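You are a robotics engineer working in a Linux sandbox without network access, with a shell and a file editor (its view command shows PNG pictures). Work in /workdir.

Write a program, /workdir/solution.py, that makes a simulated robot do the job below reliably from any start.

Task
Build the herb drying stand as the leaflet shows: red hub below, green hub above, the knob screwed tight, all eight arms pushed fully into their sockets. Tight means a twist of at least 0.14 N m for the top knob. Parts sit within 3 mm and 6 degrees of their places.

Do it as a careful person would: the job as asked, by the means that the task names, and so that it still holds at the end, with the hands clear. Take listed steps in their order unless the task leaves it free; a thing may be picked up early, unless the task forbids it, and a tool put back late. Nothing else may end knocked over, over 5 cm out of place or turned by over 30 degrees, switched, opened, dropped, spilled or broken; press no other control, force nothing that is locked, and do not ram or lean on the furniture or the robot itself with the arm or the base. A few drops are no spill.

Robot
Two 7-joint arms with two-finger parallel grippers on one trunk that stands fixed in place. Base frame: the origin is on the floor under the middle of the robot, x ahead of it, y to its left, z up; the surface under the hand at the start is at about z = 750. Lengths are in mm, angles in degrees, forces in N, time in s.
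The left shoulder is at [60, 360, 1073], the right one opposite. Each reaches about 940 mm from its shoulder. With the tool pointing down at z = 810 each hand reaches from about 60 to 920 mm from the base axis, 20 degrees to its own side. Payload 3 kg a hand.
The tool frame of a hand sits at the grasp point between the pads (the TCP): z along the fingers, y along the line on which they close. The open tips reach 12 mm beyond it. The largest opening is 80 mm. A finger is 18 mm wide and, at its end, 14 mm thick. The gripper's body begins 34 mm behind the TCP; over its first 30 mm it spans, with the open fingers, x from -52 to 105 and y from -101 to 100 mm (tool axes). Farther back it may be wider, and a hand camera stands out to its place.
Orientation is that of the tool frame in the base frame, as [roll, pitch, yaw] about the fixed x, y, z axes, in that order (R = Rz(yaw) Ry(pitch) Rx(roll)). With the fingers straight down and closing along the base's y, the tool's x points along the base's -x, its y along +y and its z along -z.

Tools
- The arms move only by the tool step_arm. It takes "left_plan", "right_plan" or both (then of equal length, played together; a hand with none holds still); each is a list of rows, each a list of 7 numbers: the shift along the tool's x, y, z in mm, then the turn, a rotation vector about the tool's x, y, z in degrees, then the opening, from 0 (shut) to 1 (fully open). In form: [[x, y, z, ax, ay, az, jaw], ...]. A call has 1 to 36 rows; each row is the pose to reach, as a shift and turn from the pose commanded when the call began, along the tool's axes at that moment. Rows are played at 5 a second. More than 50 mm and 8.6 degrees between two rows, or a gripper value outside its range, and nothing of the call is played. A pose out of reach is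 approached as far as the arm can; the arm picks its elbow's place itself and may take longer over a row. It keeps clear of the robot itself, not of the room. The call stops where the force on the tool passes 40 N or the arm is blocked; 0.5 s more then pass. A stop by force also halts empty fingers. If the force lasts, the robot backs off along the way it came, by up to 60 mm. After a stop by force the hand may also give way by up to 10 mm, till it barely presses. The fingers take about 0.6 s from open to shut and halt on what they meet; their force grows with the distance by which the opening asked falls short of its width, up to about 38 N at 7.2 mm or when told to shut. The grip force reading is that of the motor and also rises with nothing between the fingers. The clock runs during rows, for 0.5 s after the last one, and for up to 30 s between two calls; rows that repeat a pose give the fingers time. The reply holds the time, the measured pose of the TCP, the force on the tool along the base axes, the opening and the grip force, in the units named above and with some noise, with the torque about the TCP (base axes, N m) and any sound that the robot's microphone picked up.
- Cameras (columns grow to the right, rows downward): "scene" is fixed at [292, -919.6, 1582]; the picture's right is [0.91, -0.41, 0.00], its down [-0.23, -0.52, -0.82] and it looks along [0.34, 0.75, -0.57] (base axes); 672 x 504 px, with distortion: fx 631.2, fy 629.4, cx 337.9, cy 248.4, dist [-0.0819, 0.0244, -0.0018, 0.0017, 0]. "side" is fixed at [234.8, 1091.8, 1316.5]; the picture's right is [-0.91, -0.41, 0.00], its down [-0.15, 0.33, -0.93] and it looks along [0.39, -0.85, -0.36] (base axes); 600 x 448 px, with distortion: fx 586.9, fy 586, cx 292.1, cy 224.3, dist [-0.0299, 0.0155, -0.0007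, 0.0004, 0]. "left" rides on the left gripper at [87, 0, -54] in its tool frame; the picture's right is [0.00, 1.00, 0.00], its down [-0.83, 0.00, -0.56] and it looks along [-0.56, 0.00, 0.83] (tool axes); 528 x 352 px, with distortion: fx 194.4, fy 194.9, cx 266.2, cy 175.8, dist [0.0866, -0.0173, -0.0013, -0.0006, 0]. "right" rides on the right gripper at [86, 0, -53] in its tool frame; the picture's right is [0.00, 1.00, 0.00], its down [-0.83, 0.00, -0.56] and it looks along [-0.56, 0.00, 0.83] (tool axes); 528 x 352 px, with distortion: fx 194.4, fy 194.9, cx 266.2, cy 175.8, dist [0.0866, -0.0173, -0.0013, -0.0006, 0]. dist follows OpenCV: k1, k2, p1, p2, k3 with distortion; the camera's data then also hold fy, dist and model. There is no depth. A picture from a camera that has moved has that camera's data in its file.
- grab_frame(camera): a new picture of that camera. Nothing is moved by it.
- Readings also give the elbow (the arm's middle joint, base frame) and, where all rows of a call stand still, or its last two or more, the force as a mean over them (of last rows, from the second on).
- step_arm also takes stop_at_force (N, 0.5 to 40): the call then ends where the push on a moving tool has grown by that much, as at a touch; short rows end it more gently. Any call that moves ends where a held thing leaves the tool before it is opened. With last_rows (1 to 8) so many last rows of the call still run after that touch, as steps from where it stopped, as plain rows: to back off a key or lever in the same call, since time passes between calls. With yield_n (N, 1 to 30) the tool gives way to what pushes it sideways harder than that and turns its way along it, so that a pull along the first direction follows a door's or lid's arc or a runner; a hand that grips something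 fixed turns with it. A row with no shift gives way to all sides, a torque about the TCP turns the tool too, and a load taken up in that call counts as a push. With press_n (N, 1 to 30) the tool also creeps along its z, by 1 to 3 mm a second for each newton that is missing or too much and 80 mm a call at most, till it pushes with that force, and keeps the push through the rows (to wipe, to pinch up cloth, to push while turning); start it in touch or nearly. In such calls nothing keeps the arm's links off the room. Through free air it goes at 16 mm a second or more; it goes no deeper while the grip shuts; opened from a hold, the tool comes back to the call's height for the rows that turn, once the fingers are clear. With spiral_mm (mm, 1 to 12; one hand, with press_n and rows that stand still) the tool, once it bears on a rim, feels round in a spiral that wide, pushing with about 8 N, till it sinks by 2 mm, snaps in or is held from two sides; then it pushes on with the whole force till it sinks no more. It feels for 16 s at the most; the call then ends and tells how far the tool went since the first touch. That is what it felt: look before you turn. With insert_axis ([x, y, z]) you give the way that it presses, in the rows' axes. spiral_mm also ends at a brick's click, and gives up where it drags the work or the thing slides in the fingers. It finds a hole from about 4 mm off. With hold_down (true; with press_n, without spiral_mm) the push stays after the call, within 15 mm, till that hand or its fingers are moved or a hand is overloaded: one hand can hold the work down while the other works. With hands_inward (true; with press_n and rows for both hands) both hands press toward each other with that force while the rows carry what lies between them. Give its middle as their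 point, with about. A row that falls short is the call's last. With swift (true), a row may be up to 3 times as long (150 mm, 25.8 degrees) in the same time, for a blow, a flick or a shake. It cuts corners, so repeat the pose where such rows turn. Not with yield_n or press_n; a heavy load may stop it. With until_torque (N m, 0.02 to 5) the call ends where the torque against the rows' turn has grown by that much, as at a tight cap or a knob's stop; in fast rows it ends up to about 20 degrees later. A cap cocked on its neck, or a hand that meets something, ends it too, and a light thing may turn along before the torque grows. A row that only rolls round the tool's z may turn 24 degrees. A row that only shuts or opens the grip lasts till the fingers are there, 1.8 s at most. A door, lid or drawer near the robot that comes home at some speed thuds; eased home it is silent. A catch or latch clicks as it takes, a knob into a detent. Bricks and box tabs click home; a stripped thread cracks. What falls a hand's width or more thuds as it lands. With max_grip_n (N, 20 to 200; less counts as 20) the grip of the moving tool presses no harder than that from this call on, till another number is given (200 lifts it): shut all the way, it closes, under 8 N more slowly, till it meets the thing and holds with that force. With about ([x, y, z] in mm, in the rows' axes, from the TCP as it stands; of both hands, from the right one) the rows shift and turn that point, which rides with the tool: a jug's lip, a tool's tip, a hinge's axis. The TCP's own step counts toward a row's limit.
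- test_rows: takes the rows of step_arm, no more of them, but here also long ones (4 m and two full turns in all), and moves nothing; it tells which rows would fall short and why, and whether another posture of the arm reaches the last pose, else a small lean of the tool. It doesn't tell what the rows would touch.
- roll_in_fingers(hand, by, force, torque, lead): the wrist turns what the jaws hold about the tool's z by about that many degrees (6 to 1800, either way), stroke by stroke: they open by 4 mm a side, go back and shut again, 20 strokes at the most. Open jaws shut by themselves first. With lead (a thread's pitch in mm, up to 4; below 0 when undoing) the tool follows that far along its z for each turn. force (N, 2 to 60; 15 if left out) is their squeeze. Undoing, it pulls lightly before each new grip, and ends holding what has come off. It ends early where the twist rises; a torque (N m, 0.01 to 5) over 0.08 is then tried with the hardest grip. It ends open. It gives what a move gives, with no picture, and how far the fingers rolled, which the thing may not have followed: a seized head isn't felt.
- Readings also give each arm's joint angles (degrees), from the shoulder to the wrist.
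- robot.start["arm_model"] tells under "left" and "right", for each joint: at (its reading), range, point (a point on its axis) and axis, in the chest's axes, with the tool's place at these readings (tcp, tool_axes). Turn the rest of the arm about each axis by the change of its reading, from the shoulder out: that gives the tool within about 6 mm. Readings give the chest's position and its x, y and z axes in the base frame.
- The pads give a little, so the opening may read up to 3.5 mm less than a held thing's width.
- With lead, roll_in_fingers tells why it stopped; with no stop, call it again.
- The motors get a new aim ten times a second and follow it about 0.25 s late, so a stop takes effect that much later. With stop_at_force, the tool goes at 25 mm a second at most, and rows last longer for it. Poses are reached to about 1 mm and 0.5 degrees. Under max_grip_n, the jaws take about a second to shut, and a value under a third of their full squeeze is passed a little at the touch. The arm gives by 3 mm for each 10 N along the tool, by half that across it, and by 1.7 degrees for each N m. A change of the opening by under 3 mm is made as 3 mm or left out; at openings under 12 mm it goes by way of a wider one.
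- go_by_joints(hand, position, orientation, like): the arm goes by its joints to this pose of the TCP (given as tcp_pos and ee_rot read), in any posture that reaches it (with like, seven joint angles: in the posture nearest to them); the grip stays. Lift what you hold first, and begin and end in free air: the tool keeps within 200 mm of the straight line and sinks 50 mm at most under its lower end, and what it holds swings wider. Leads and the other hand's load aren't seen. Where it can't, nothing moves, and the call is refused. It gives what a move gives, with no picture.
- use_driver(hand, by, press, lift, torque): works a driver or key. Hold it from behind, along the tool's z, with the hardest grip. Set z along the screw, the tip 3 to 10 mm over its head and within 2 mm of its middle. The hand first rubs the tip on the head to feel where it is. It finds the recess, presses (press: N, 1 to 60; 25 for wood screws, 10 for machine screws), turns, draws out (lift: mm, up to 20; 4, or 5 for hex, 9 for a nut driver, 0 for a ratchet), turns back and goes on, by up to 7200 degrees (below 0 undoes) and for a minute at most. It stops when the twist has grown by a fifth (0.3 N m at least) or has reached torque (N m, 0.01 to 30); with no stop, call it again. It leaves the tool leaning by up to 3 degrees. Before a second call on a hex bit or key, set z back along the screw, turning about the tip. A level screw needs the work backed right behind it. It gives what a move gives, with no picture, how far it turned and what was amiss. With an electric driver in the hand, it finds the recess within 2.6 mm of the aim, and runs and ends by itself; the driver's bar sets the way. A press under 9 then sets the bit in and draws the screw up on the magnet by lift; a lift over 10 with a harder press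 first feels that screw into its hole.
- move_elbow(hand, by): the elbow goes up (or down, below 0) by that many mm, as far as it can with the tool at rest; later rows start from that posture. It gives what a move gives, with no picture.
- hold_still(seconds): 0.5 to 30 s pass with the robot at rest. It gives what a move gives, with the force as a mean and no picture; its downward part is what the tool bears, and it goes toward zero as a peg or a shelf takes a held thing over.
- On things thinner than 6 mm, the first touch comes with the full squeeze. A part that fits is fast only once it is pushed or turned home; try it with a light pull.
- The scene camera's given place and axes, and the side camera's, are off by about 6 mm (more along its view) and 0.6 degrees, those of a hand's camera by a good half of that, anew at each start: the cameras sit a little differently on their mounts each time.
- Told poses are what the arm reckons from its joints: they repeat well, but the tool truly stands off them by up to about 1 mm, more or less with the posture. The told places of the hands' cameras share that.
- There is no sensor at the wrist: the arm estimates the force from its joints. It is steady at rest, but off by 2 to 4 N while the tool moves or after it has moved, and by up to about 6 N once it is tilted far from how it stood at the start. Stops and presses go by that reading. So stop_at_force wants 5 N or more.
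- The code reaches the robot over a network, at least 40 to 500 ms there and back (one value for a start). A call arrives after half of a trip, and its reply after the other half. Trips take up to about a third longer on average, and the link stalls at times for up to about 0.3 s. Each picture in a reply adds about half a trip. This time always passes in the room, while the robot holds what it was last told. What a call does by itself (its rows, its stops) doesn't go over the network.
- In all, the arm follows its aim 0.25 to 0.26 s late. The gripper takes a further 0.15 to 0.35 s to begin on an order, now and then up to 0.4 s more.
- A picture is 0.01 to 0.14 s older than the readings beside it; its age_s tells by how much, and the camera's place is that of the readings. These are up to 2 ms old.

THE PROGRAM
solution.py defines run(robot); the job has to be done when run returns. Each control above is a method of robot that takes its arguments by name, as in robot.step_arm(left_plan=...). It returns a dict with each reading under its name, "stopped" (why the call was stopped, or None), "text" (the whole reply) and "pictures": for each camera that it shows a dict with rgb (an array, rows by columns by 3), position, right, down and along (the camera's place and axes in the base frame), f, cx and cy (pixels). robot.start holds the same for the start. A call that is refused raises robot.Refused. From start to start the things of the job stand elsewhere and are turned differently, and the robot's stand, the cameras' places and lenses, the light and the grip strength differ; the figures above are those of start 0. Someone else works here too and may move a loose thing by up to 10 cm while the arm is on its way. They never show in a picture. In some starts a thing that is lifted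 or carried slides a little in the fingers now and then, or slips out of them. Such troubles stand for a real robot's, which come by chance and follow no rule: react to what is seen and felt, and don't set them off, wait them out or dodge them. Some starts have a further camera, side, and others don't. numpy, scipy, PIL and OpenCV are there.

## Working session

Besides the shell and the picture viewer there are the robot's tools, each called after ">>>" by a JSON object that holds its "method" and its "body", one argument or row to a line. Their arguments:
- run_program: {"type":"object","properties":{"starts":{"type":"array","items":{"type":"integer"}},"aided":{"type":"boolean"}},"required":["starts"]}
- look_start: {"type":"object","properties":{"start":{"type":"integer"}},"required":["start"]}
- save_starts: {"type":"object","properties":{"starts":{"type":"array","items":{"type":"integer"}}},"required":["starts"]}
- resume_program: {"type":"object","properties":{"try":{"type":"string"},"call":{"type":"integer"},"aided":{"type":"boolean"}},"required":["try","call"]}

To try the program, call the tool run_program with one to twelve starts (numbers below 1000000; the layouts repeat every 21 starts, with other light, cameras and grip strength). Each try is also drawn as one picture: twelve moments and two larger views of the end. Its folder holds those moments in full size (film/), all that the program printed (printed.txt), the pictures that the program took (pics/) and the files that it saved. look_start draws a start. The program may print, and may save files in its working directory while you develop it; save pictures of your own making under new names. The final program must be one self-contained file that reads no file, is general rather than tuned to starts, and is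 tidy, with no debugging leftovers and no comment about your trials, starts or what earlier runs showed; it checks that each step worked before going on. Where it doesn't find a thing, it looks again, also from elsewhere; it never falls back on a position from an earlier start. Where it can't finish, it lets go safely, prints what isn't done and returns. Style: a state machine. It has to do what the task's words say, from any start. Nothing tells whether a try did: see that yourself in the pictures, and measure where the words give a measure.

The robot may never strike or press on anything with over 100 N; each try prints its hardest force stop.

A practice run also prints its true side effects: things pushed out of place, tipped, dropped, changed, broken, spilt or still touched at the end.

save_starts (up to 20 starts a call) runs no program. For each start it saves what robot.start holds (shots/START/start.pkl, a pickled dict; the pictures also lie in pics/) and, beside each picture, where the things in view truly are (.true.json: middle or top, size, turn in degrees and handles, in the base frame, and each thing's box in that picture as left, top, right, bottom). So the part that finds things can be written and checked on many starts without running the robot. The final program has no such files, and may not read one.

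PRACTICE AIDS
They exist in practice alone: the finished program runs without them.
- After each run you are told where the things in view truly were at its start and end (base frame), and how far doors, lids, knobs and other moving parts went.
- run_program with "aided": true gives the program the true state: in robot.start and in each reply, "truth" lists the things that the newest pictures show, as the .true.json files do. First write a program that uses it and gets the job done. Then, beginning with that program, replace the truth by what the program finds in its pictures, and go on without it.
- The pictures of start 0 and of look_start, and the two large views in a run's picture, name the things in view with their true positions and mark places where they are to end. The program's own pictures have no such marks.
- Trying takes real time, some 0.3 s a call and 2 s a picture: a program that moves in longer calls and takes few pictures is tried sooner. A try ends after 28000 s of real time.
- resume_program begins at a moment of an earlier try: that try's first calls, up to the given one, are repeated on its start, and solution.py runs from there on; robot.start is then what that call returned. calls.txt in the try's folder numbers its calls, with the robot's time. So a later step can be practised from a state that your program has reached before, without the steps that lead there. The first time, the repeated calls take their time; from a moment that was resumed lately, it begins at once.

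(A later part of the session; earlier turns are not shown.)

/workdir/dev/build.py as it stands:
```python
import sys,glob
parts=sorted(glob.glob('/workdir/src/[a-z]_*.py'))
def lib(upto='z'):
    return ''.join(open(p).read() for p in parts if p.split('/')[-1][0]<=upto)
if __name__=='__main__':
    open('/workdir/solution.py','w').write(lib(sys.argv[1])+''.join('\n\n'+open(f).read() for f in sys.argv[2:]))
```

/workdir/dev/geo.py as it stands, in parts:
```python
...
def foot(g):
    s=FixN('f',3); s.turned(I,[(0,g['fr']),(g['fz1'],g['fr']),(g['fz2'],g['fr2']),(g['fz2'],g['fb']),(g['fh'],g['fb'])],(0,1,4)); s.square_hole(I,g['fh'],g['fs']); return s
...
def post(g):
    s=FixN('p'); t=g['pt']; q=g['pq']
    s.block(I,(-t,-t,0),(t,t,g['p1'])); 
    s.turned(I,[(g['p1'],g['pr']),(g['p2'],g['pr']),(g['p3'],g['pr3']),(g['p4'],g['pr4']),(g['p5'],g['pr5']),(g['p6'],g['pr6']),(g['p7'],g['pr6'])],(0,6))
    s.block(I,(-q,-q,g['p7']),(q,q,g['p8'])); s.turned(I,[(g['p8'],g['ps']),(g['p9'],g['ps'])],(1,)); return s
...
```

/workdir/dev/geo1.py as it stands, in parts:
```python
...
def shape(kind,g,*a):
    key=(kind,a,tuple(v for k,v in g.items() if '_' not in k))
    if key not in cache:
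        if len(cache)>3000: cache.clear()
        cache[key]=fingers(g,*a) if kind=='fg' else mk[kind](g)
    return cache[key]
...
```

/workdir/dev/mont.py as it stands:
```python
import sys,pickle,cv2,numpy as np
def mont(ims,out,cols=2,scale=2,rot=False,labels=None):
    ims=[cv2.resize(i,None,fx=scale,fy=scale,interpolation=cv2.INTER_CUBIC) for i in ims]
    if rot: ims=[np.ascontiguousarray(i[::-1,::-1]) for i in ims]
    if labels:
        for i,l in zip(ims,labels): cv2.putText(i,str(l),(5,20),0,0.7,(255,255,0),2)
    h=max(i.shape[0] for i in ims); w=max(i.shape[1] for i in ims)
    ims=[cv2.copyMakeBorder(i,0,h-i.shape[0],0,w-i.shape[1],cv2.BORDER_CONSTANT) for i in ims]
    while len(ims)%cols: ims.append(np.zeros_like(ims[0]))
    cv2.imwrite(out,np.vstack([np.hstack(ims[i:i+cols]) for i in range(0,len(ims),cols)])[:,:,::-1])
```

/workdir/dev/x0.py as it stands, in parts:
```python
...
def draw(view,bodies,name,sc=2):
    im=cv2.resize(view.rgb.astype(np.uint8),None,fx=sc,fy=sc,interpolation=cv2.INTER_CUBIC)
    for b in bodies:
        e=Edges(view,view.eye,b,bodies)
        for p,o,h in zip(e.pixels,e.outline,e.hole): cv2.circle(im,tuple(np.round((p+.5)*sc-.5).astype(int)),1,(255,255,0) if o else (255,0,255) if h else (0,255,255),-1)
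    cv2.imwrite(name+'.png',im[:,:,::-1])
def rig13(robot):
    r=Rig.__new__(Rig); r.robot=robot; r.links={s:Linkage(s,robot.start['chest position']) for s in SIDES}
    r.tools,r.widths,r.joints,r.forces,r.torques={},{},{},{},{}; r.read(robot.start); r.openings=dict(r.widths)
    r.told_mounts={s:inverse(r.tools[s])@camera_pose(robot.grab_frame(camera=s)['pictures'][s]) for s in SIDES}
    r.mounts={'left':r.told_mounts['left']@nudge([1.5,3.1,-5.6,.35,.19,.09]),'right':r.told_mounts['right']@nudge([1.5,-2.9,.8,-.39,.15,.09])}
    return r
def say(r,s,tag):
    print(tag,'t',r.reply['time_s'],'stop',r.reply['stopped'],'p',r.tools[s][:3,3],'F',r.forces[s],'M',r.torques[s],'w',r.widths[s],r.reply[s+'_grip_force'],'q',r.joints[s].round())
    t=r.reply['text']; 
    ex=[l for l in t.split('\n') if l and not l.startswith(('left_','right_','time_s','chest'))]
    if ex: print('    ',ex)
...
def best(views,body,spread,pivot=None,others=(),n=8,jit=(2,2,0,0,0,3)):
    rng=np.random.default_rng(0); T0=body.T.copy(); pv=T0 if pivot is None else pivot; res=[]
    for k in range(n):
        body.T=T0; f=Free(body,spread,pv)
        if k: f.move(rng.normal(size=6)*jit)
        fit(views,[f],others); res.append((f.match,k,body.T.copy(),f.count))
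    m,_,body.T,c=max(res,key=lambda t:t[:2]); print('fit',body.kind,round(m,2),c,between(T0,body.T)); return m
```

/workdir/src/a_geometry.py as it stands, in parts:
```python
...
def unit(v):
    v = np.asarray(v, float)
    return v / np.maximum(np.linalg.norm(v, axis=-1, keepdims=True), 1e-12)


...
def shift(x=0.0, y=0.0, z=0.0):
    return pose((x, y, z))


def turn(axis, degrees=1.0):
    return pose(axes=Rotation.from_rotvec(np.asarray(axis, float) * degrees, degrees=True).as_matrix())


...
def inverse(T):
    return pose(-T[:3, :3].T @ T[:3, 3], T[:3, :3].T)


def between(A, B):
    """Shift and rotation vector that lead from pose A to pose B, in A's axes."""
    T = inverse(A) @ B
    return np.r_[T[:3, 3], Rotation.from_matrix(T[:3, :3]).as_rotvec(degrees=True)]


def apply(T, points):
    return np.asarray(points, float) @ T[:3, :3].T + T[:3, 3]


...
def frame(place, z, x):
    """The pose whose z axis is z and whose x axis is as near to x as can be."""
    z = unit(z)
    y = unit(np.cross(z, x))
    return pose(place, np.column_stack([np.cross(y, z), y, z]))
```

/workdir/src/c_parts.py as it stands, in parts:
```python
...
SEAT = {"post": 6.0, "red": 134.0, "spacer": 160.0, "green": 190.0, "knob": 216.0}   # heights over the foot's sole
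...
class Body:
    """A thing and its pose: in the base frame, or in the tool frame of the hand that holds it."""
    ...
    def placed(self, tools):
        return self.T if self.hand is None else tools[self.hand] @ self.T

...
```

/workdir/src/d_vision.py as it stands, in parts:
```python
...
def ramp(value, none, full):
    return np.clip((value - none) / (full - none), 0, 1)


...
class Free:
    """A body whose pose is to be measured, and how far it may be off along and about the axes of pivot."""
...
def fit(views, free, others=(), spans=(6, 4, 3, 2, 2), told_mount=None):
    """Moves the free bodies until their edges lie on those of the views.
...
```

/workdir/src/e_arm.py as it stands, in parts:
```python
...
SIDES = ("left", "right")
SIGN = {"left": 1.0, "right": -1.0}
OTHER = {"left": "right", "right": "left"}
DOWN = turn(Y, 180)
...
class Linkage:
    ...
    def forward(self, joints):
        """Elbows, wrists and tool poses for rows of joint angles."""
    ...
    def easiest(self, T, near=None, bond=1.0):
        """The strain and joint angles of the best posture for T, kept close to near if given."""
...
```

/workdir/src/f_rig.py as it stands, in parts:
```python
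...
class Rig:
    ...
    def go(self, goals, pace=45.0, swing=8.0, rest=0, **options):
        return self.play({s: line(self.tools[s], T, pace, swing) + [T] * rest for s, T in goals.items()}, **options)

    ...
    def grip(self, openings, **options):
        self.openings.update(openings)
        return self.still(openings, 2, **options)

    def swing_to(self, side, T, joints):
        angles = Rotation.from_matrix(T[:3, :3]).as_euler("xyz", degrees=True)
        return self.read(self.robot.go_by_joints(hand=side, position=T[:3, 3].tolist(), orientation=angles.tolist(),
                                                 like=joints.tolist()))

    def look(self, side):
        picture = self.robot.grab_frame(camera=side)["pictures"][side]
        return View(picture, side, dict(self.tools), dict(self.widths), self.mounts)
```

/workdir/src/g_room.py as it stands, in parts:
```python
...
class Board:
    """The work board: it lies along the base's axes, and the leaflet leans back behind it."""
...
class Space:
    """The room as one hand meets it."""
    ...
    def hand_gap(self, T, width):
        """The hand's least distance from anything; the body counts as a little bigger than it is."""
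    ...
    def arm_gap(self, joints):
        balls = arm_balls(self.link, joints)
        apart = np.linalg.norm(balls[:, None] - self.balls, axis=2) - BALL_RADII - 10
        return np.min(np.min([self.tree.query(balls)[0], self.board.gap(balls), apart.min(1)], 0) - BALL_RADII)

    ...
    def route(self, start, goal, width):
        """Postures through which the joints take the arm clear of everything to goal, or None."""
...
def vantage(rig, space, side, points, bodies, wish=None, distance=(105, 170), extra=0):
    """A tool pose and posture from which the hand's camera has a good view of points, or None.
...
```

View /tmp/a.png

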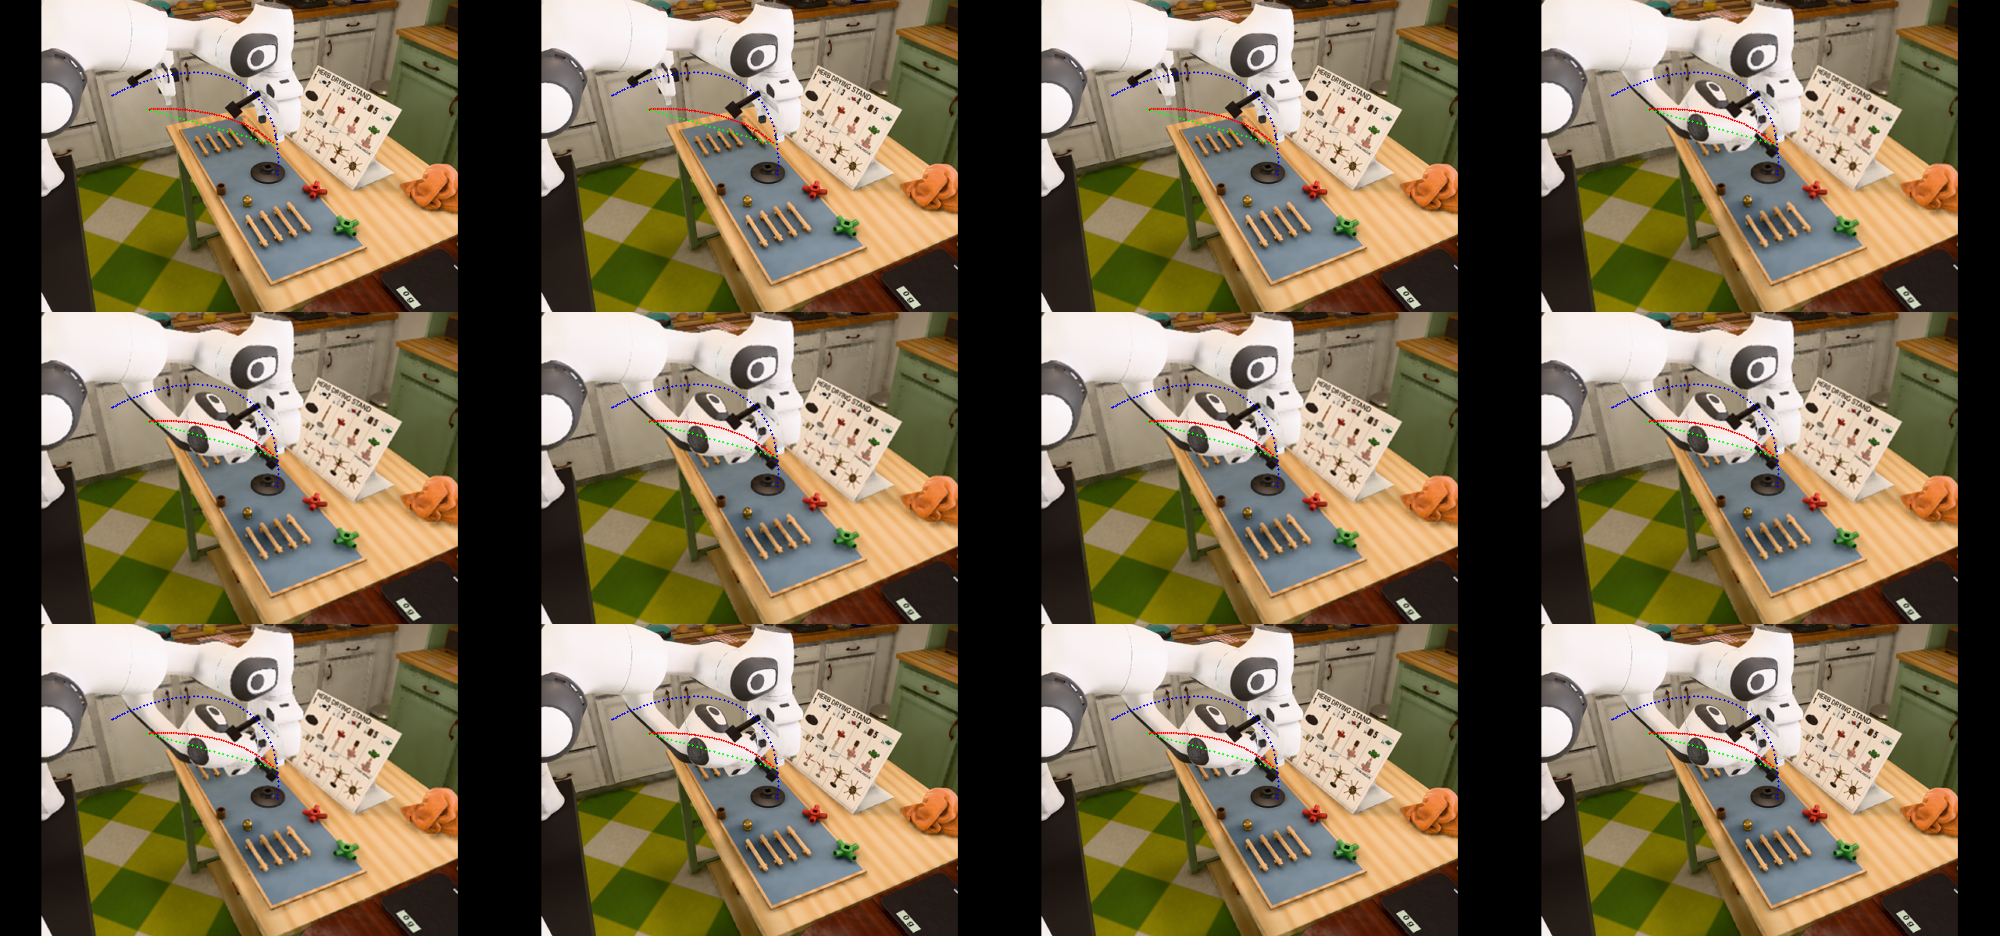

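```bash
cd /workdir; cat > src/h_bench.py <<'E'


# ----------------------------------------------------------------------------
# The bench: what is where, and getting about on it
# ----------------------------------------------------------------------------

class Trouble(Exception):
    """A step did not go as it should."""


class Bench:
    def __init__(self, robot):
        self.rig = Rig(robot)
        self.board = None
        self.things = {}

    def bodies(self, *skip):
        return [b for b in self.things.values() if b not in skip]

    def space(self, side, *skip, other_arm=True):
        return Space(self.rig, self.board, side, self.bodies(*skip), other_arm)

    def travel(self, side, T, joints=None):
        """Takes a hand through free air to the pose T."""
        rig, link = self.rig, self.rig.links[side]
        if joints is None:
            joints = link.easiest(T, rig.joints[side], 0.12)[1]
        way = None if joints is None else self.space(side).route(rig.joints[side], joints, rig.widths[side])
        if way is None:
            raise Trouble(f"no free way for the {side} hand")
        stops = [rig.joints[side]]
        for goal in way:
            stops += pieces(link, stops[-1], goal)
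        for q in stops[1:]:
            try:
                stopped = rig.swing_to(side, T if q is joints else link.forward(q)[2][0], q)
            except rig.robot.Refused as refusal:
                stopped = str(refusal)
            if stopped:
                raise Trouble(f"the {side} arm did not get through: {stopped}")

    def park(self, side):
        T = shift(480, 400 * SIGN[side], self.board.top + 270) @ turn(Z, -60 * SIGN[side]) @ DOWN
        if np.linalg.norm(self.rig.tools[side][:3, 3] - T[:3, 3]) > 30:
            self.travel(side, T)

    def watch(self, side, points, wish=None, skip=(), **options):
        """Takes a hand to where its camera sees the points well, and a picture there."""
        found = vantage(self.rig, self.space(side), side, points, self.bodies(*skip), wish, **options)
        if found is None:
            raise Trouble(f"no place for the {side} hand to look from")
        self.travel(side, *found)
        return self.rig.look(side)


def pieces(link, start, goal):
    """Postures up to goal, so near each other that the tool goes about straight between them."""
    middle = (start + goal) / 2
    a, m, b = link.forward(np.array([start, middle, goal]))[2][:, :3, 3]
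    if np.linalg.norm(m - (a + b) / 2) < 40:
        return [goal]
    return pieces(link, start, middle) + pieces(link, middle, goal)
E
cat >> dev/x0.py <<'E'
def bench13(robot):
    b=Bench.__new__(Bench); b.rig=rig13(robot); b.board=Board((590,-420),(890,420),759); t=b.things={}
    t['red']=Body('red',shift(635,-114,759)@turn(Z,85)); t['green']=Body('green',shift(752,-367,759)@turn(Z,161)); t['knob']=Body('knob',shift(719,-149,759)); t['spacer']=Body('spacer',shift(655,40,759)); t['foot']=Body('foot',shift(790,0,759)); t['post']=Body('post',shift(850,351.5,782)@turn(X,90))
    for i,x in enumerate((632,678,724,770)):
        for s in SIDES:
            T=frame((x,SIGN[s]*180,773),SIGN[s]*Y,Z); t[f'{s}{i}']=Body('arm',T)
            for z in (20,110): t[f'rest{s}{i}{z}']=Body('rest',T@shift(z=z))
    return b
def save(b,name='state.pkl'):
    pickle.dump({k:(v.kind,v.T,v.hand) for k,v in b.things.items()},open(name,'wb'))
def dump(views,name):
    pickle.dump([(v.rgb.astype(np.uint8),v.side,v.tools,v.width,v.lens,v.dist) for v in views],open(name+'.pkl','wb'))
E
cat > dev/x1.py <<'E'
def run(robot):
    b=bench13(robot); r=b.rig; post=b.things['post']; foot=b.things['foot']
    # foot: grip the boss and draw it nearer
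    T=foot.T@shift(z=33)@turn(Z,25)@turn(Y,-22)@DOWN
    r.grip({'right':60})
    t0=time.time(); b.travel('right',T@shift(z=-60)); print('travel',time.time()-t0)
    v=r.look('right'); best([v],foot,[3,3,.5,.2,.2,3]); T=foot.T@shift(z=32)@turn(Z,25)@turn(Y,-12)@DOWN
    print(b.space('right').hand_gap(T,60))
    r.go({'right':T},pace=15); say(r,'right','at foot')
    r.grip({'right':0}); say(r,'right','shut')
    r.go({'right':shift(x=-40)@r.tools['right']},pace=8); say(r,'right','drawn')
    r.grip({'right':60}); say(r,'right','open')
    r.go({'right':r.tools['right']@shift(z=-60)}); foot.T=shift(x=-40)@foot.T
    v=r.look('right'); best([v],foot,[3,3,.5,.2,.2,3]); draw(v,[foot],'f0')
    b.park('right')
    P=post.T
    G=shift(z=88)@turn(Z,15)@frame((0,0,0),-Y,Z)
    T=P@G; r.grip({'left':38})
    b.travel('left',T@shift(z=-70))
    v=r.look('left'); best([v],post,[5,.5,5,.2,3,1],P@shift(z=100),jit=(2,0,2,0,1,0)); draw(v,[post],'a0')
    T=post.T@G; print(b.space('left').hand_gap(T,38))
    r.go({'left':T},pace=20); say(r,'left','at')
    r.grip({'left':0}); say(r,'left','shut')
    r.go({'left':shift(z=60)@T},pace=20); say(r,'left','up')
    post.T=inverse(G); post.hand='left'; held=post
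    v=r.look('left'); best([v],held,[1,2,2,2,3,2],held.T@shift(z=88),jit=(0,1,1,0,0,0)); draw(v,[held],'a1')
    goal=foot.T@shift(z=6)
    t0=time.time(); b.travel('left',goal@shift(z=45)@inverse(held.T)); say(r,'left','over'); print('travel',time.time()-t0)
    v=r.look('left'); best([v],held,[1,2,2,2,3,2],held.T@shift(z=88),jit=(0,1,1,0,0,0)); draw(v,[held],'a2')
    pts=np.vstack([apply(foot.T,[(x,y,29) for x in (-12,12) for y in (-12,12)]),apply(held.placed(r.tools),[(0,0,0),(0,0,30),(0,0,60)])])
    t0=time.time(); v=b.watch('right',pts,lambda d:((np.degrees(np.arcsin(d[2]))-35)/15)**2,skip=(foot,held)); say(r,'right','watch');print('watch',time.time()-t0)
    best([v],foot,[3,3,.5,.2,.2,3],others=[held]); 
    best([v],held,[1,2,2,2,3,2],held.T@shift(z=88),others=[foot],jit=(0,1,1,0,0,0)); draw(v,[foot,held],'a3')
    goal=foot.T@shift(z=6)
    print('rel',between(goal,held.placed(r.tools)))
    r.go({'left':goal@shift(z=27)@inverse(held.T)},pace=5); say(r,'left','near')
    v=r.look('right'); fs=[Free(foot,[1,1,.5,.2,.2,2]),Free(held,[1,1,1,1,1,1],held.T@shift(z=40))]; fit([v,r.look('left')],fs); draw(v,[foot,held],'a4')
    goal=foot.T@shift(z=6); print('rel',between(goal,held.placed(r.tools)),[f.match for f in fs])
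    r.go({'left':goal@shift(z=24)@inverse(held.T)},pace=5); say(r,'left','near')
    for z in (20,16,12,8,4,0,-3):
        r.go({'left':goal@shift(z=z)@inverse(held.T)},pace=4,rest=2); say(r,'left',f'z{z}'); print('rel',between(goal,held.placed(r.tools)))
        if r.forces['left'][2]>25: break
    v=r.look('right'); fs=[Free(foot,[1,1,.5,.2,.2,2]),Free(held,[1,1,4,1,1,1],held.T@shift(z=40))]; fit([v],fs); draw(v,[foot,held],'a5')
    print('rel',between(foot.T@shift(z=6),held.placed(r.tools)),[f.match for f in fs])
    save(b)
E
python3 dev/build.py h dev/x0.py dev/x1.py
```

```text
(no output)
```

>>> {"method": "run_program", "body": {
  "starts": [13],
  "aided": true
}}

```text
start 13: the program ran to its end; ended at 55 s after 42 calls; force stops 0; side effects: ht post is still touched; picture: runs/009_start13/film.png
truly, at the start (base frame, mm): herb stand post middle [850.0, 241.0, 782.0], turned 147.0 degrees; hub spacer middle [655.0, 40.0, 774.0], turned -90.0 degrees; drying arm middle [770.0, 245.0, 773.0], turned 0.0 degrees; drying arm middle [724.0, 245.0, 773.0], turned 0.0 degrees; drying arm middle [678.0, 245.0, 773.0], turned 0.0 degrees; drying arm middle [632.0, 245.0, 773.0], turned 0.0 degrees; red hub middle [635.0, -114.0, 772.0], turned 85.0 degrees; drying arm middle [770.0, -245.0, 773.0], turned 0.0 degrees; drying arm middle [724.0, -245.0, 773.0], turned 0.0 degrees; drying arm middle [678.0, -245.0, 773.0], turned 0.0 degrees; drying arm middle [632.0, -245.0, 773.0], turned 0.0 degrees; green hub middle [752.0, -367.0, 772.0], turned 161.0 degrees; top knob middle [719.0, -149.0, 775.0], turned 85.0 degrees; herb stand work board middle [740.0, 0.0, 765.0], turned -90.0 degrees; herb stand foot middle [790.0,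 0.0, 773.0], turned -90.0 degrees
truly, at the end (base frame, mm): herb stand post middle [749.0, -2.0, 876.0], turned -90.0 degrees; hub spacer middle [655.0, 40.0, 774.0], turned -90.0 degrees; drying arm middle [770.0, 245.0, 773.0], turned 0.0 degrees; drying arm middle [724.0, 245.0, 773.0], turned 0.0 degrees; drying arm middle [678.0, 245.0, 773.0], turned 0.0 degrees; drying arm middle [632.0, 245.0, 773.0], turned 0.0 degrees; red hub middle [635.0, -114.0, 772.0], turned 85.0 degrees; drying arm middle [770.0, -245.0, 773.0], turned 0.0 degrees; drying arm middle [724.0, -245.0, 773.0], turned 0.0 degrees; drying arm middle [678.0, -245.0, 773.0], turned 0.0 degrees; drying arm middle [632.0, -245.0, 773.0], turned 0.0 degrees; green hub middle [752.0, -367.0, 772.0], turned 161.0 degrees; top knob middle [719.0, -149.0, 775.0], turned 85.0 degrees; herb stand foot middle [751.0, -1.0, 773.0], turned -90.0 degrees; herb stand work board middle [740.0, 0.0, 765.0], turned -90.0 degrees; herb stand leaflet middle [1092.0, 49.0, 883.0], turned -101.0 degrees
.52  0.24 -0.32  0.2  -0.3   0.69]
fit post 0.97 110 [ 1.31  1.06 -0.56  0.81 -0.32 -1.27]
rel [ 1.    1.95 44.83  0.66  0.04 -1.09]
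near t 44.0 stop None p [749.7  -3.3 880.9] F [ 3.1 -1.5  3.1] M [ 0.73  0.66 -0.28] w 21.6 22.4 q [  7.  54.  12.  86. 108.  64.  32.]
     ["left joints allow a turn about the tool's z of: [260.0, -80.0]"]
rel [-0.09 -1.26 27.54 -0.67  0.33  0.7 ] [np.float64(0.7949939390769843), np.float64(0.9524749584314718)]
near t 45.6 stop None p [749.2  -4.1 876.5] F [ 2.8 -1.2  3.3] M [ 0.49  0.75 -0.21] w 21.6 21.6 q [  7.  55.  12.  85. 108.  64.  32.]
     ["left joints allow a turn about the tool's z of: [240.0, -80.0]"]
z20 t 46.9 stop None p [748.8  -2.2 873.5] F [ 3.8 -2.4  3.9] M [ 0.55  0.82 -0.45] w 21.6 21.7 q [  8.  55.  12.  86. 107.  64.  32.]
     ["left joints allow a turn about the tool's z of: [240.0, -80.0]"]
rel [-0.71  0.76 20.14 -0.01  0.05  0.19]
z16 t 48.4 stop None p [750.3  -3.1 869.6] F [ 3.5 -1.   3.1] M [ 0.38  0.76 -0.45] w 21.6 22.0 q [  8.  56.  12.  85. 107.  64.  32.]
     ["left joints allow a turn about the tool's z of: [240.0, -80.0]"]
rel [ 0.68 -0.18 16.23  0.01  0.06  0.19]
z12 t 49.9 stop None p [749.6  -2.9 865.3] F [5.1 0.2 3.4] M [ 0.55  0.75 -0.46] w 21.6 22.4 q [  8.  56.  12.  84. 107.  64.  32.]
     ["left joints allow a turn about the tool's z of: [240.0, -80.0]"]
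rel [ 0.07  0.   11.94  0.03 -0.05 -0.3 ]
z8 t 51.2 stop None p [749.8  -3.1 861.3] F [ 3.6 -0.3  4.3] M [ 0.53  0.78 -0.28] w 21.6 22.5 q [  8.  57.  12.  84. 107.  64.  32.]
     ["left joints allow a turn about the tool's z of: [240.0, -80.0]"]
rel [ 0.17 -0.24  7.94  0.05 -0.03 -0.21]
z4 t 52.5 stop None p [749.7  -2.4 857.2] F [ 4.4 -2.2  2.8] M [ 0.4   0.69 -0.22] w 21.6 22.3 q [  8.  57.  12.  84. 107.  64.  31.]
     ["left joints allow a turn about the tool's z of: [240.0, -80.0]"]
rel [ 0.14  0.21  3.83 -0.07 -0.13  0.3 ]
z0 t 53.8 stop None p [750.4  -2.9 853.5] F [ 4.8 -0.9  4.5] M [ 0.58  0.73 -0.31] w 21.6 22.2 q [  8.  58.  12.  83. 107.  64.  32.]
     ["left joints allow a turn about the tool's z of: [240.0, -80.0]"]
rel [ 0.03 -0.05  0.13  0.12  0.34 -0.21]
z-3 t 55.0 stop None p [749.5  -2.4 853. ] F [ 4.9 -0.8  8.8] M [ 0.64  0.62 -0.21] w 21.6 21.5 q [  8.  58.  12.  84. 107.  64.  31.]
     ["left joints allow a turn about the tool's z of: [240.0, -80.0]"]
rel [-0.26  0.04 -0.37 -0.14 -0.06  0.4 ]
rel [-0.06  0.34 -0.76  0.32 -0.2   0.4 ] [np.float64(0.7211722653332703), np.float64(0.9517220290071492)]
```

```bash
cd /workdir; grep -v "joints allow" runs/009_start13/printed.txt | head -40; cat runs/009_start13/calls.txt | cut -c1-150 | tail -22; cat > dev/m.py <<'E'
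import sys; sys.path.insert(0,'/workdir/dev')
from mont import *
d=sys.argv[1]; names=sys.argv[2:]
ims=[cv2.imread(f'{d}/{n}.png')[:,:,::-1].copy() for n in names]
mont(ims,'/tmp/a.png',2,1000/ims[0].shape[1],labels=names)
E
python3 dev/m.py runs/009_start13 a2 a3 a4 a5
```

```text
travel 1.20554518699646
fit foot 0.73 193 [ 0.64 -0.81 -0.04  0.39 -0.28 -0.15]
5.10636337527943
at foot t 7.7 stop None p [790.3  -0.8 790.9] F [-0.9  0.2 -0.9] M [ 0.09 -0.26 -0.07] w 60.0 0.1 q [23. 66.  5. 60. -6. 42.  4.]
shut t 9.7 stop None p [790.3  -1.2 790.8] F [-0.5  0.3 -0.8] M [ 0.12 -0.23 -0.06] w 41.7 22.3 q [23. 66.  5. 60. -7. 42.  4.]
drawn t 11.4 stop None p [751.5  -1.5 790.9] F [ 3.7 -1.6  0.9] M [ 0.36 -0.28  0.02] w 41.7 21.8 q [24. 57.  5. 76. -7. 34.  6.]
open t 12.8 stop None p [750.4  -1.  791.1] F [-0.5 -0.3  1.4] M [ 0.22 -0.18 -0.06] w 59.7 0.1 q [24. 57.  5. 76. -7. 35.  6.]
fit foot 0.9 201 [ 0.8  -0.56 -0.01  0.14 -0.45 -0.14]
fit post 0.95 231 [ 0.28 -0.41 -0.54 -0.16  0.02  0.55]
2.407440748290469
at t 25.9 stop None p [850.2 264.5 782.2] F [-0.3 -1.   0.8] M [ 0.2  -0.2  -0.05] w 37.5 0.1 q [12. 61. -6. 71.  6. 32. 95.]
shut t 27.4 stop None p [850.  264.6 782. ] F [-0.2 -1.   0.2] M [ 0.08 -0.2  -0.11] w 21.6 21.8 q [12. 61. -6. 71.  6. 32. 94.]
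up t 28.8 stop None p [850.4 263.5 842. ] F [-0.6 -1.8 -0.2] M [ 0.05 -0.1  -0.08] w 21.6 22.0 q [13. 54. -7. 74.  6. 36. 95.]
fit post 0.77 105 [-0.65  0.13 -0.15 -0.19  0.02  0.37]
over t 36.0 stop None p [750.4  -3.4 898.5] F [ 4.1 -1.2  4. ] M [ 0.5   0.94 -0.45] w 21.6 21.7 q [  8.  52.  12.  87. 107.  64.  34.]
travel 4.0273661613464355
fit post 0.88 105 [ 0.1   0.2   0.07 -0.02 -0.06  1.12]
watch t 41.7 stop None p [ 782.6 -131.8  857.5] F [-1.3  1.8  1.1] M [ 0.   -0.13 -0.01] w 59.7 0.0 q [  9.  45.   8.  91.  62.  29. -32.]
watch 4.599114656448364
fit foot 0.78 141 [ 0.52  0.24 -0.32  0.2  -0.3   0.69]
fit post 0.97 110 [ 1.31  1.06 -0.56  0.81 -0.32 -1.27]
rel [ 1.    1.95 44.83  0.66  0.04 -1.09]
near t 44.0 stop None p [749.7  -3.3 880.9] F [ 3.1 -1.5  3.1] M [ 0.73  0.66 -0.28] w 21.6 22.4 q [  7.  54.  12.  86. 108.  64.  32.]
rel [-0.09 -1.26 27.54 -0.67  0.33  0.7 ] [np.float64(0.7949939390769843), np.float64(0.9524749584314718)]
near t 45.6 stop None p [749.2  -4.1 876.5] F [ 2.8 -1.2  3.3] M [ 0.49  0.75 -0.21] w 21.6 21.6 q [  7.  55.  12.  85. 108.  64.  32.]
z20 t 46.9 stop None p [748.8  -2.2 873.5] F [ 3.8 -2.4  3.9] M [ 0.55  0.82 -0.45] w 21.6 21.7 q [  8.  55.  12.  86. 107.  64.  32.]
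rel [-0.71  0.76 20.14 -0.01  0.05  0.19]
z16 t 48.4 stop None p [750.3  -3.1 869.6] F [ 3.5 -1.   3.1] M [ 0.38  0.76 -0.45] w 21.6 22.0 q [  8.  56.  12.  85. 107.  64.  32.]
rel [ 0.68 -0.18 16.23  0.01  0.06  0.19]
z12 t 49.9 stop None p [749.6  -2.9 865.3] F [5.1 0.2 3.4] M [ 0.55  0.75 -0.46] w 21.6 22.4 q [  8.  56.  12.  84. 107.  64.  32.]
rel [ 0.07  0.   11.94  0.03 -0.05 -0.3 ]
z8 t 51.2 stop None p [749.8  -3.1 861.3] F [ 3.6 -0.3  4.3] M [ 0.53  0.78 -0.28] w 21.6 22.5 q [  8.  57.  12.  84. 107.  64.  32.]
rel [ 0.17 -0.24  7.94  0.05 -0.03 -0.21]
z4 t 52.5 stop None p [749.7  -2.4 857.2] F [ 4.4 -2.2  2.8] M [ 0.4   0.69 -0.22] w 21.6 22.3 q [  8.  57.  12.  84. 107.  64.  31.]
rel [ 0.14  0.21  3.83 -0.07 -0.13  0.3 ]
z0 t 53.8 stop None p [750.4  -2.9 853.5] F [ 4.8 -0.9  4.5] M [ 0.58  0.73 -0.31] w 21.6 22.2 q [  8.  58.  12.  83. 107.  64.  32.]
rel [ 0.03 -0.05  0.13  0.12  0.34 -0.21]
z-3 t 55.0 stop None p [749.5  -2.4 853. ] F [ 4.9 -0.8  8.8] M [ 0.64  0.62 -0.21] w 21.6 21.5 q [  8.  58.  12.  84. 107.  64.  31.]
rel [-0.26  0.04 -0.37 -0.14 -0.06  0.4 ]
rel [-0.06  0.34 -0.76  0.32 -0.2   0.4 ] [np.float64(0.7211722653332703), np.float64(0.9517220290071492)]
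21 28.8 s step_arm
22 29.0 s grab_frame
23 30.7 s go_by_joints
24 32.8 s go_by_joints
25 34.9 s go_by_joints
26 36.0 s go_by_joints
27 36.1 s grab_frame
28 39.9 s go_by_joints
29 41.7 s go_by_joints
30 41.9 s grab_frame
31 44.0 s step_arm
32 44.2 s grab_frame
33 44.5 s grab_frame
34 45.6 s step_arm
35 46.9 s step_arm
36 48.4 s step_arm
37 49.9 s step_arm
38 51.2 s step_arm
39 52.5 s step_arm
40 53.8 s step_arm
41 55.0 s step_arm
42 55.2 s grab_frame
```

View /tmp/a.png

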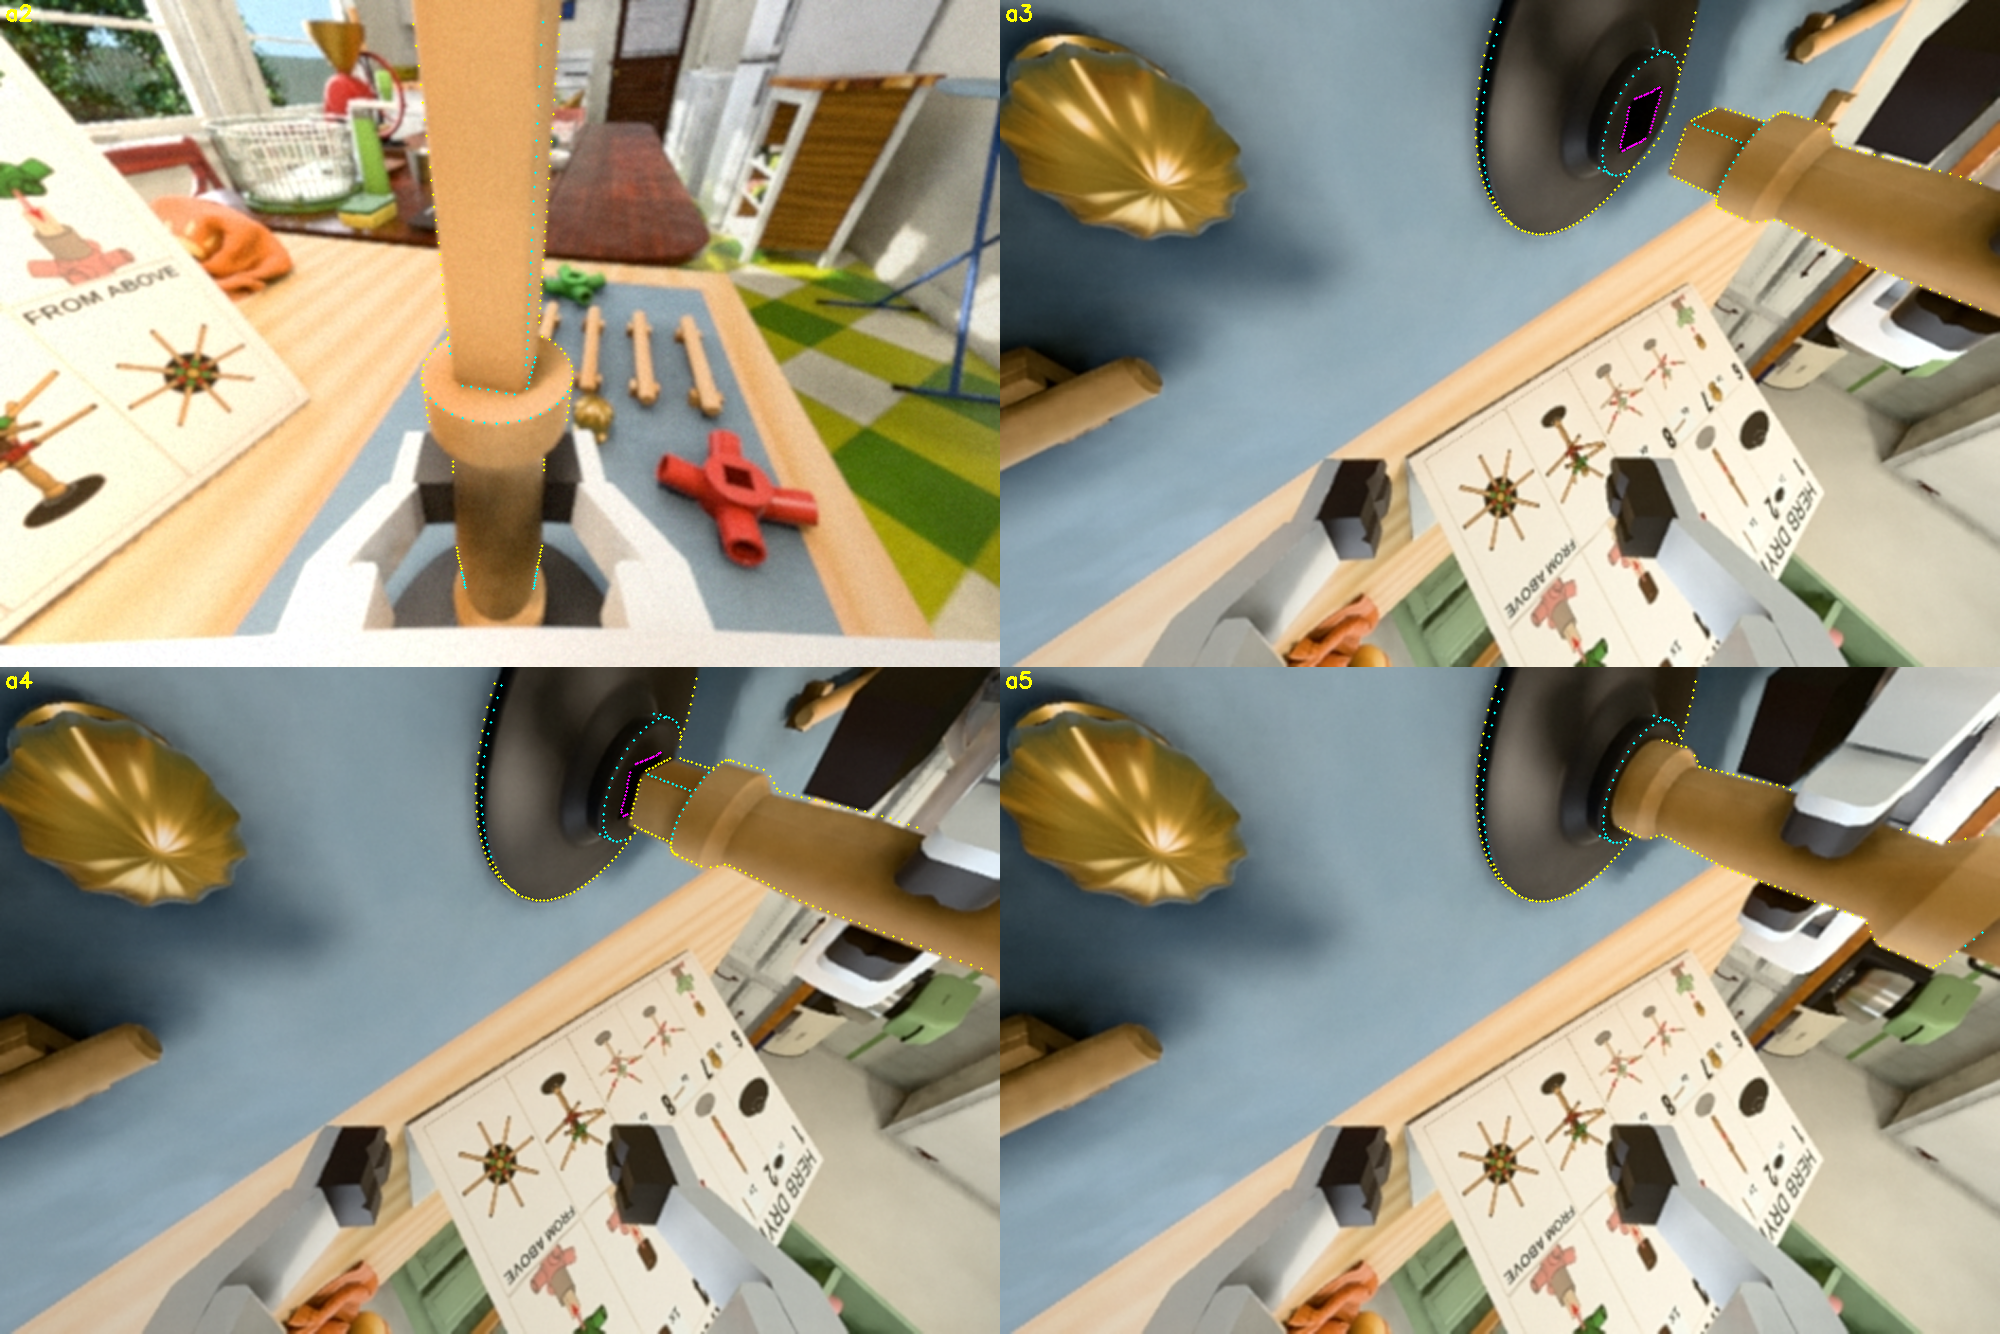

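```bash
cd /workdir; cat >> dev/x0.py <<'E'
def load(b,path):
    b.things={k:Body(*v) for k,v in pickle.load(open(path,'rb')).items()}
def say(r,s,tag):
    print(tag,'t',r.reply['time_s'],'stop',r.reply['stopped'],'p',r.tools[s][:3,3],'F',r.forces[s],'M',r.torques[s],'w',r.widths[s],r.reply[s+'_grip_force'],'q',r.joints[s].round())
    ex=[l for l in r.reply['text'].split('\n') if l and not l.startswith(('left_','right_','time_s','chest')) and 'joints allow' not in l]
    if ex: print('    ',ex)
def reach_cost(space,T,width):
    gap=space.hand_gap(T,width)
    if gap<1: return np.inf,None
    c,q=space.link.easiest(T)
    if q is None or space.arm_gap(q)<0: return np.inf,None
    return c+2*ramp(gap,5,1),q
def plan(b,body,grasps,goals,sides,opening):
    out=[]
    for side in sides:
        sp=b.space(side,other_arm=False); sp2=b.space(side,body,other_arm=False)
        for G,extra in grasps:
            c,q=reach_cost(sp,body.T@G,opening)
            if q is None: continue
            for goal in goals:
                c2,q2=reach_cost(sp2,goal@G,opening)
                if q2 is not None: out.append((c+c2+extra+np.sum(((q-q2)/200)**2),side,G,goal,q,q2))
    return min(out,key=lambda o:o[0])
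def elev(d): return np.degrees(np.arcsin(d[2]))
def pick(b,body,side,G,opening,spread=(5,5,.5,.2,.2,8)):
    r=b.rig; r.grip({side:opening}); T=body.T@G
    b.travel(side,T@shift(z=-45)); v=r.look(side); best([v],body,spread,others=b.bodies(body)); draw(v,[body],'p_'+body.kind)
    T=body.T@G; r.go({side:T@shift(z=-12)},pace=20); r.go({side:T},pace=10); say(r,side,'at')
    r.grip({side:0}); say(r,side,'shut'); body.T=inverse(r.tools[side])@body.T; body.hand=side
    r.go({side:shift(z=50)@r.tools[side]},pace=20)
    v=r.look(side); best([v],body,[1.5,1.5,1.5,3,3,3],body.T@shift(z=13),jit=(1,1,1,2,2,2)); draw(v,[body],'h_'+body.kind)
def thread(b,body,side,goal,z0,zs):
    r=b.rig; post=b.things['post']; o=OTHER[side]
    k=inverse(post.T)@goal   # goal in post frame
    def tgt(z): return post.T@k@shift(z=z)@inverse(body.T)
    b.travel(side,tgt(z0+25)); r.go({side:tgt(z0+4)},pace=10)
    az=unit(r.tools[side][:3,0]*[1,1,0])
    pts=apply(post.T,[(0,0,z) for z in (160,190,205,220,235,250)])
    v=b.watch(o,pts,lambda d:((elev(d)-0)/25)**2+3*(d@az)**2,skip=(post,body)); say(r,o,'watch')
    for it in range(2):
        vs=[r.look(o),r.look(side)]
        fs=[Free(post,[.7,.7,.3,.6,.6,1],post.T@shift(z=11)),Free(body,[1,1,1,1,1,1],body.T@shift(z=13))]; fit(vs,fs,b.bodies(post,body))
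        for v in vs: draw(v,[post,body],f't_{body.kind}_{v.side}')
        print('post',fs[0].step,fs[0].match,'held',fs[1].step,fs[1].match,'rel',between(post.T@k,body.placed(r.tools)))
        if it==0: r.go({side:tgt(z0)},pace=5)
    for z in zs:
        r.go({side:tgt(z)},pace=4,rest=1,stop_at_force=10); say(r,side,f'z{z}'); print('   rel',between(post.T@k,body.placed(r.tools)))
        if r.reply['stopped']: break
    draw(r.look(o),[post,body],f'd_{body.kind}')
def letgo(b,body,side,opening,T):
    r=b.rig; r.grip({side:opening}); say(r,side,'open'); body.hand=None; body.T=T
    r.go({side:shift(z=45)@r.tools[side]},pace=20); v=r.look(OTHER[side]); best([v],body,[2,2,5,1,1,2],others=b.bodies(body)); draw(v,[body],'e_'+body.kind)
E
cat > dev/x1.py <<'E'
def run(robot):
    b=bench13(robot); r=b.rig; load(b,'/workdir/runs/009_start13/state.pkl'); t=b.things; post=t['post']; foot=t['foot']
    r.grip({'left':50}); post.hand=None; post.T=foot.T@shift(z=6)
    r.go({'left':r.tools['left']@shift(z=-70)})
    b.park('left')
    for name in ('red','spacer','green'):
        body=t[name]
        if name=='spacer': gr=[(shift(z=22)@turn(Z,a)@turn(Y,l)@DOWN@shift(z=-4),(l/25)**2) for a in range(0,360,30) for l in (-10,0,10)]; op=48
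        else: gr=[(shift(z=12)@turn(Z,45*(name=='red')+90*k)@turn(Y,l)@DOWN@shift(z=-5),(l/25)**2) for k in range(4) for l in (-20,-10,0,10,20)]; op=66
        goals=[post.T@shift(z=212)@turn(Z,90*k) for k in range(4)]
        t0=time.time(); c,side,G,goal,q,q2=plan(b,body,gr,goals,['right'],op); print(name,c,side,q,q2,time.time()-t0,between(DOWN,G))
        pick(b,body,side,G,op)
        goal=goal@shift(z=SEAT[name]-6-212)
        z0=221+3-(SEAT[name]-6)
        thread(b,body,side,goal,z0,{'red':(z0-10,z0-17,z0-25,z0-48),'spacer':(z0-10,z0-17,z0-25,12),'green':(z0-10,z0-17,z0-25,5,1)}[name])
        letgo(b,body,side,op,goal); save(b,name+'.pkl'); print('CALL',name,r.reply['time_s'])
        b.park('left')
E
python3 dev/build.py h dev/x0.py dev/x1.py
```

```text
(no output)
```

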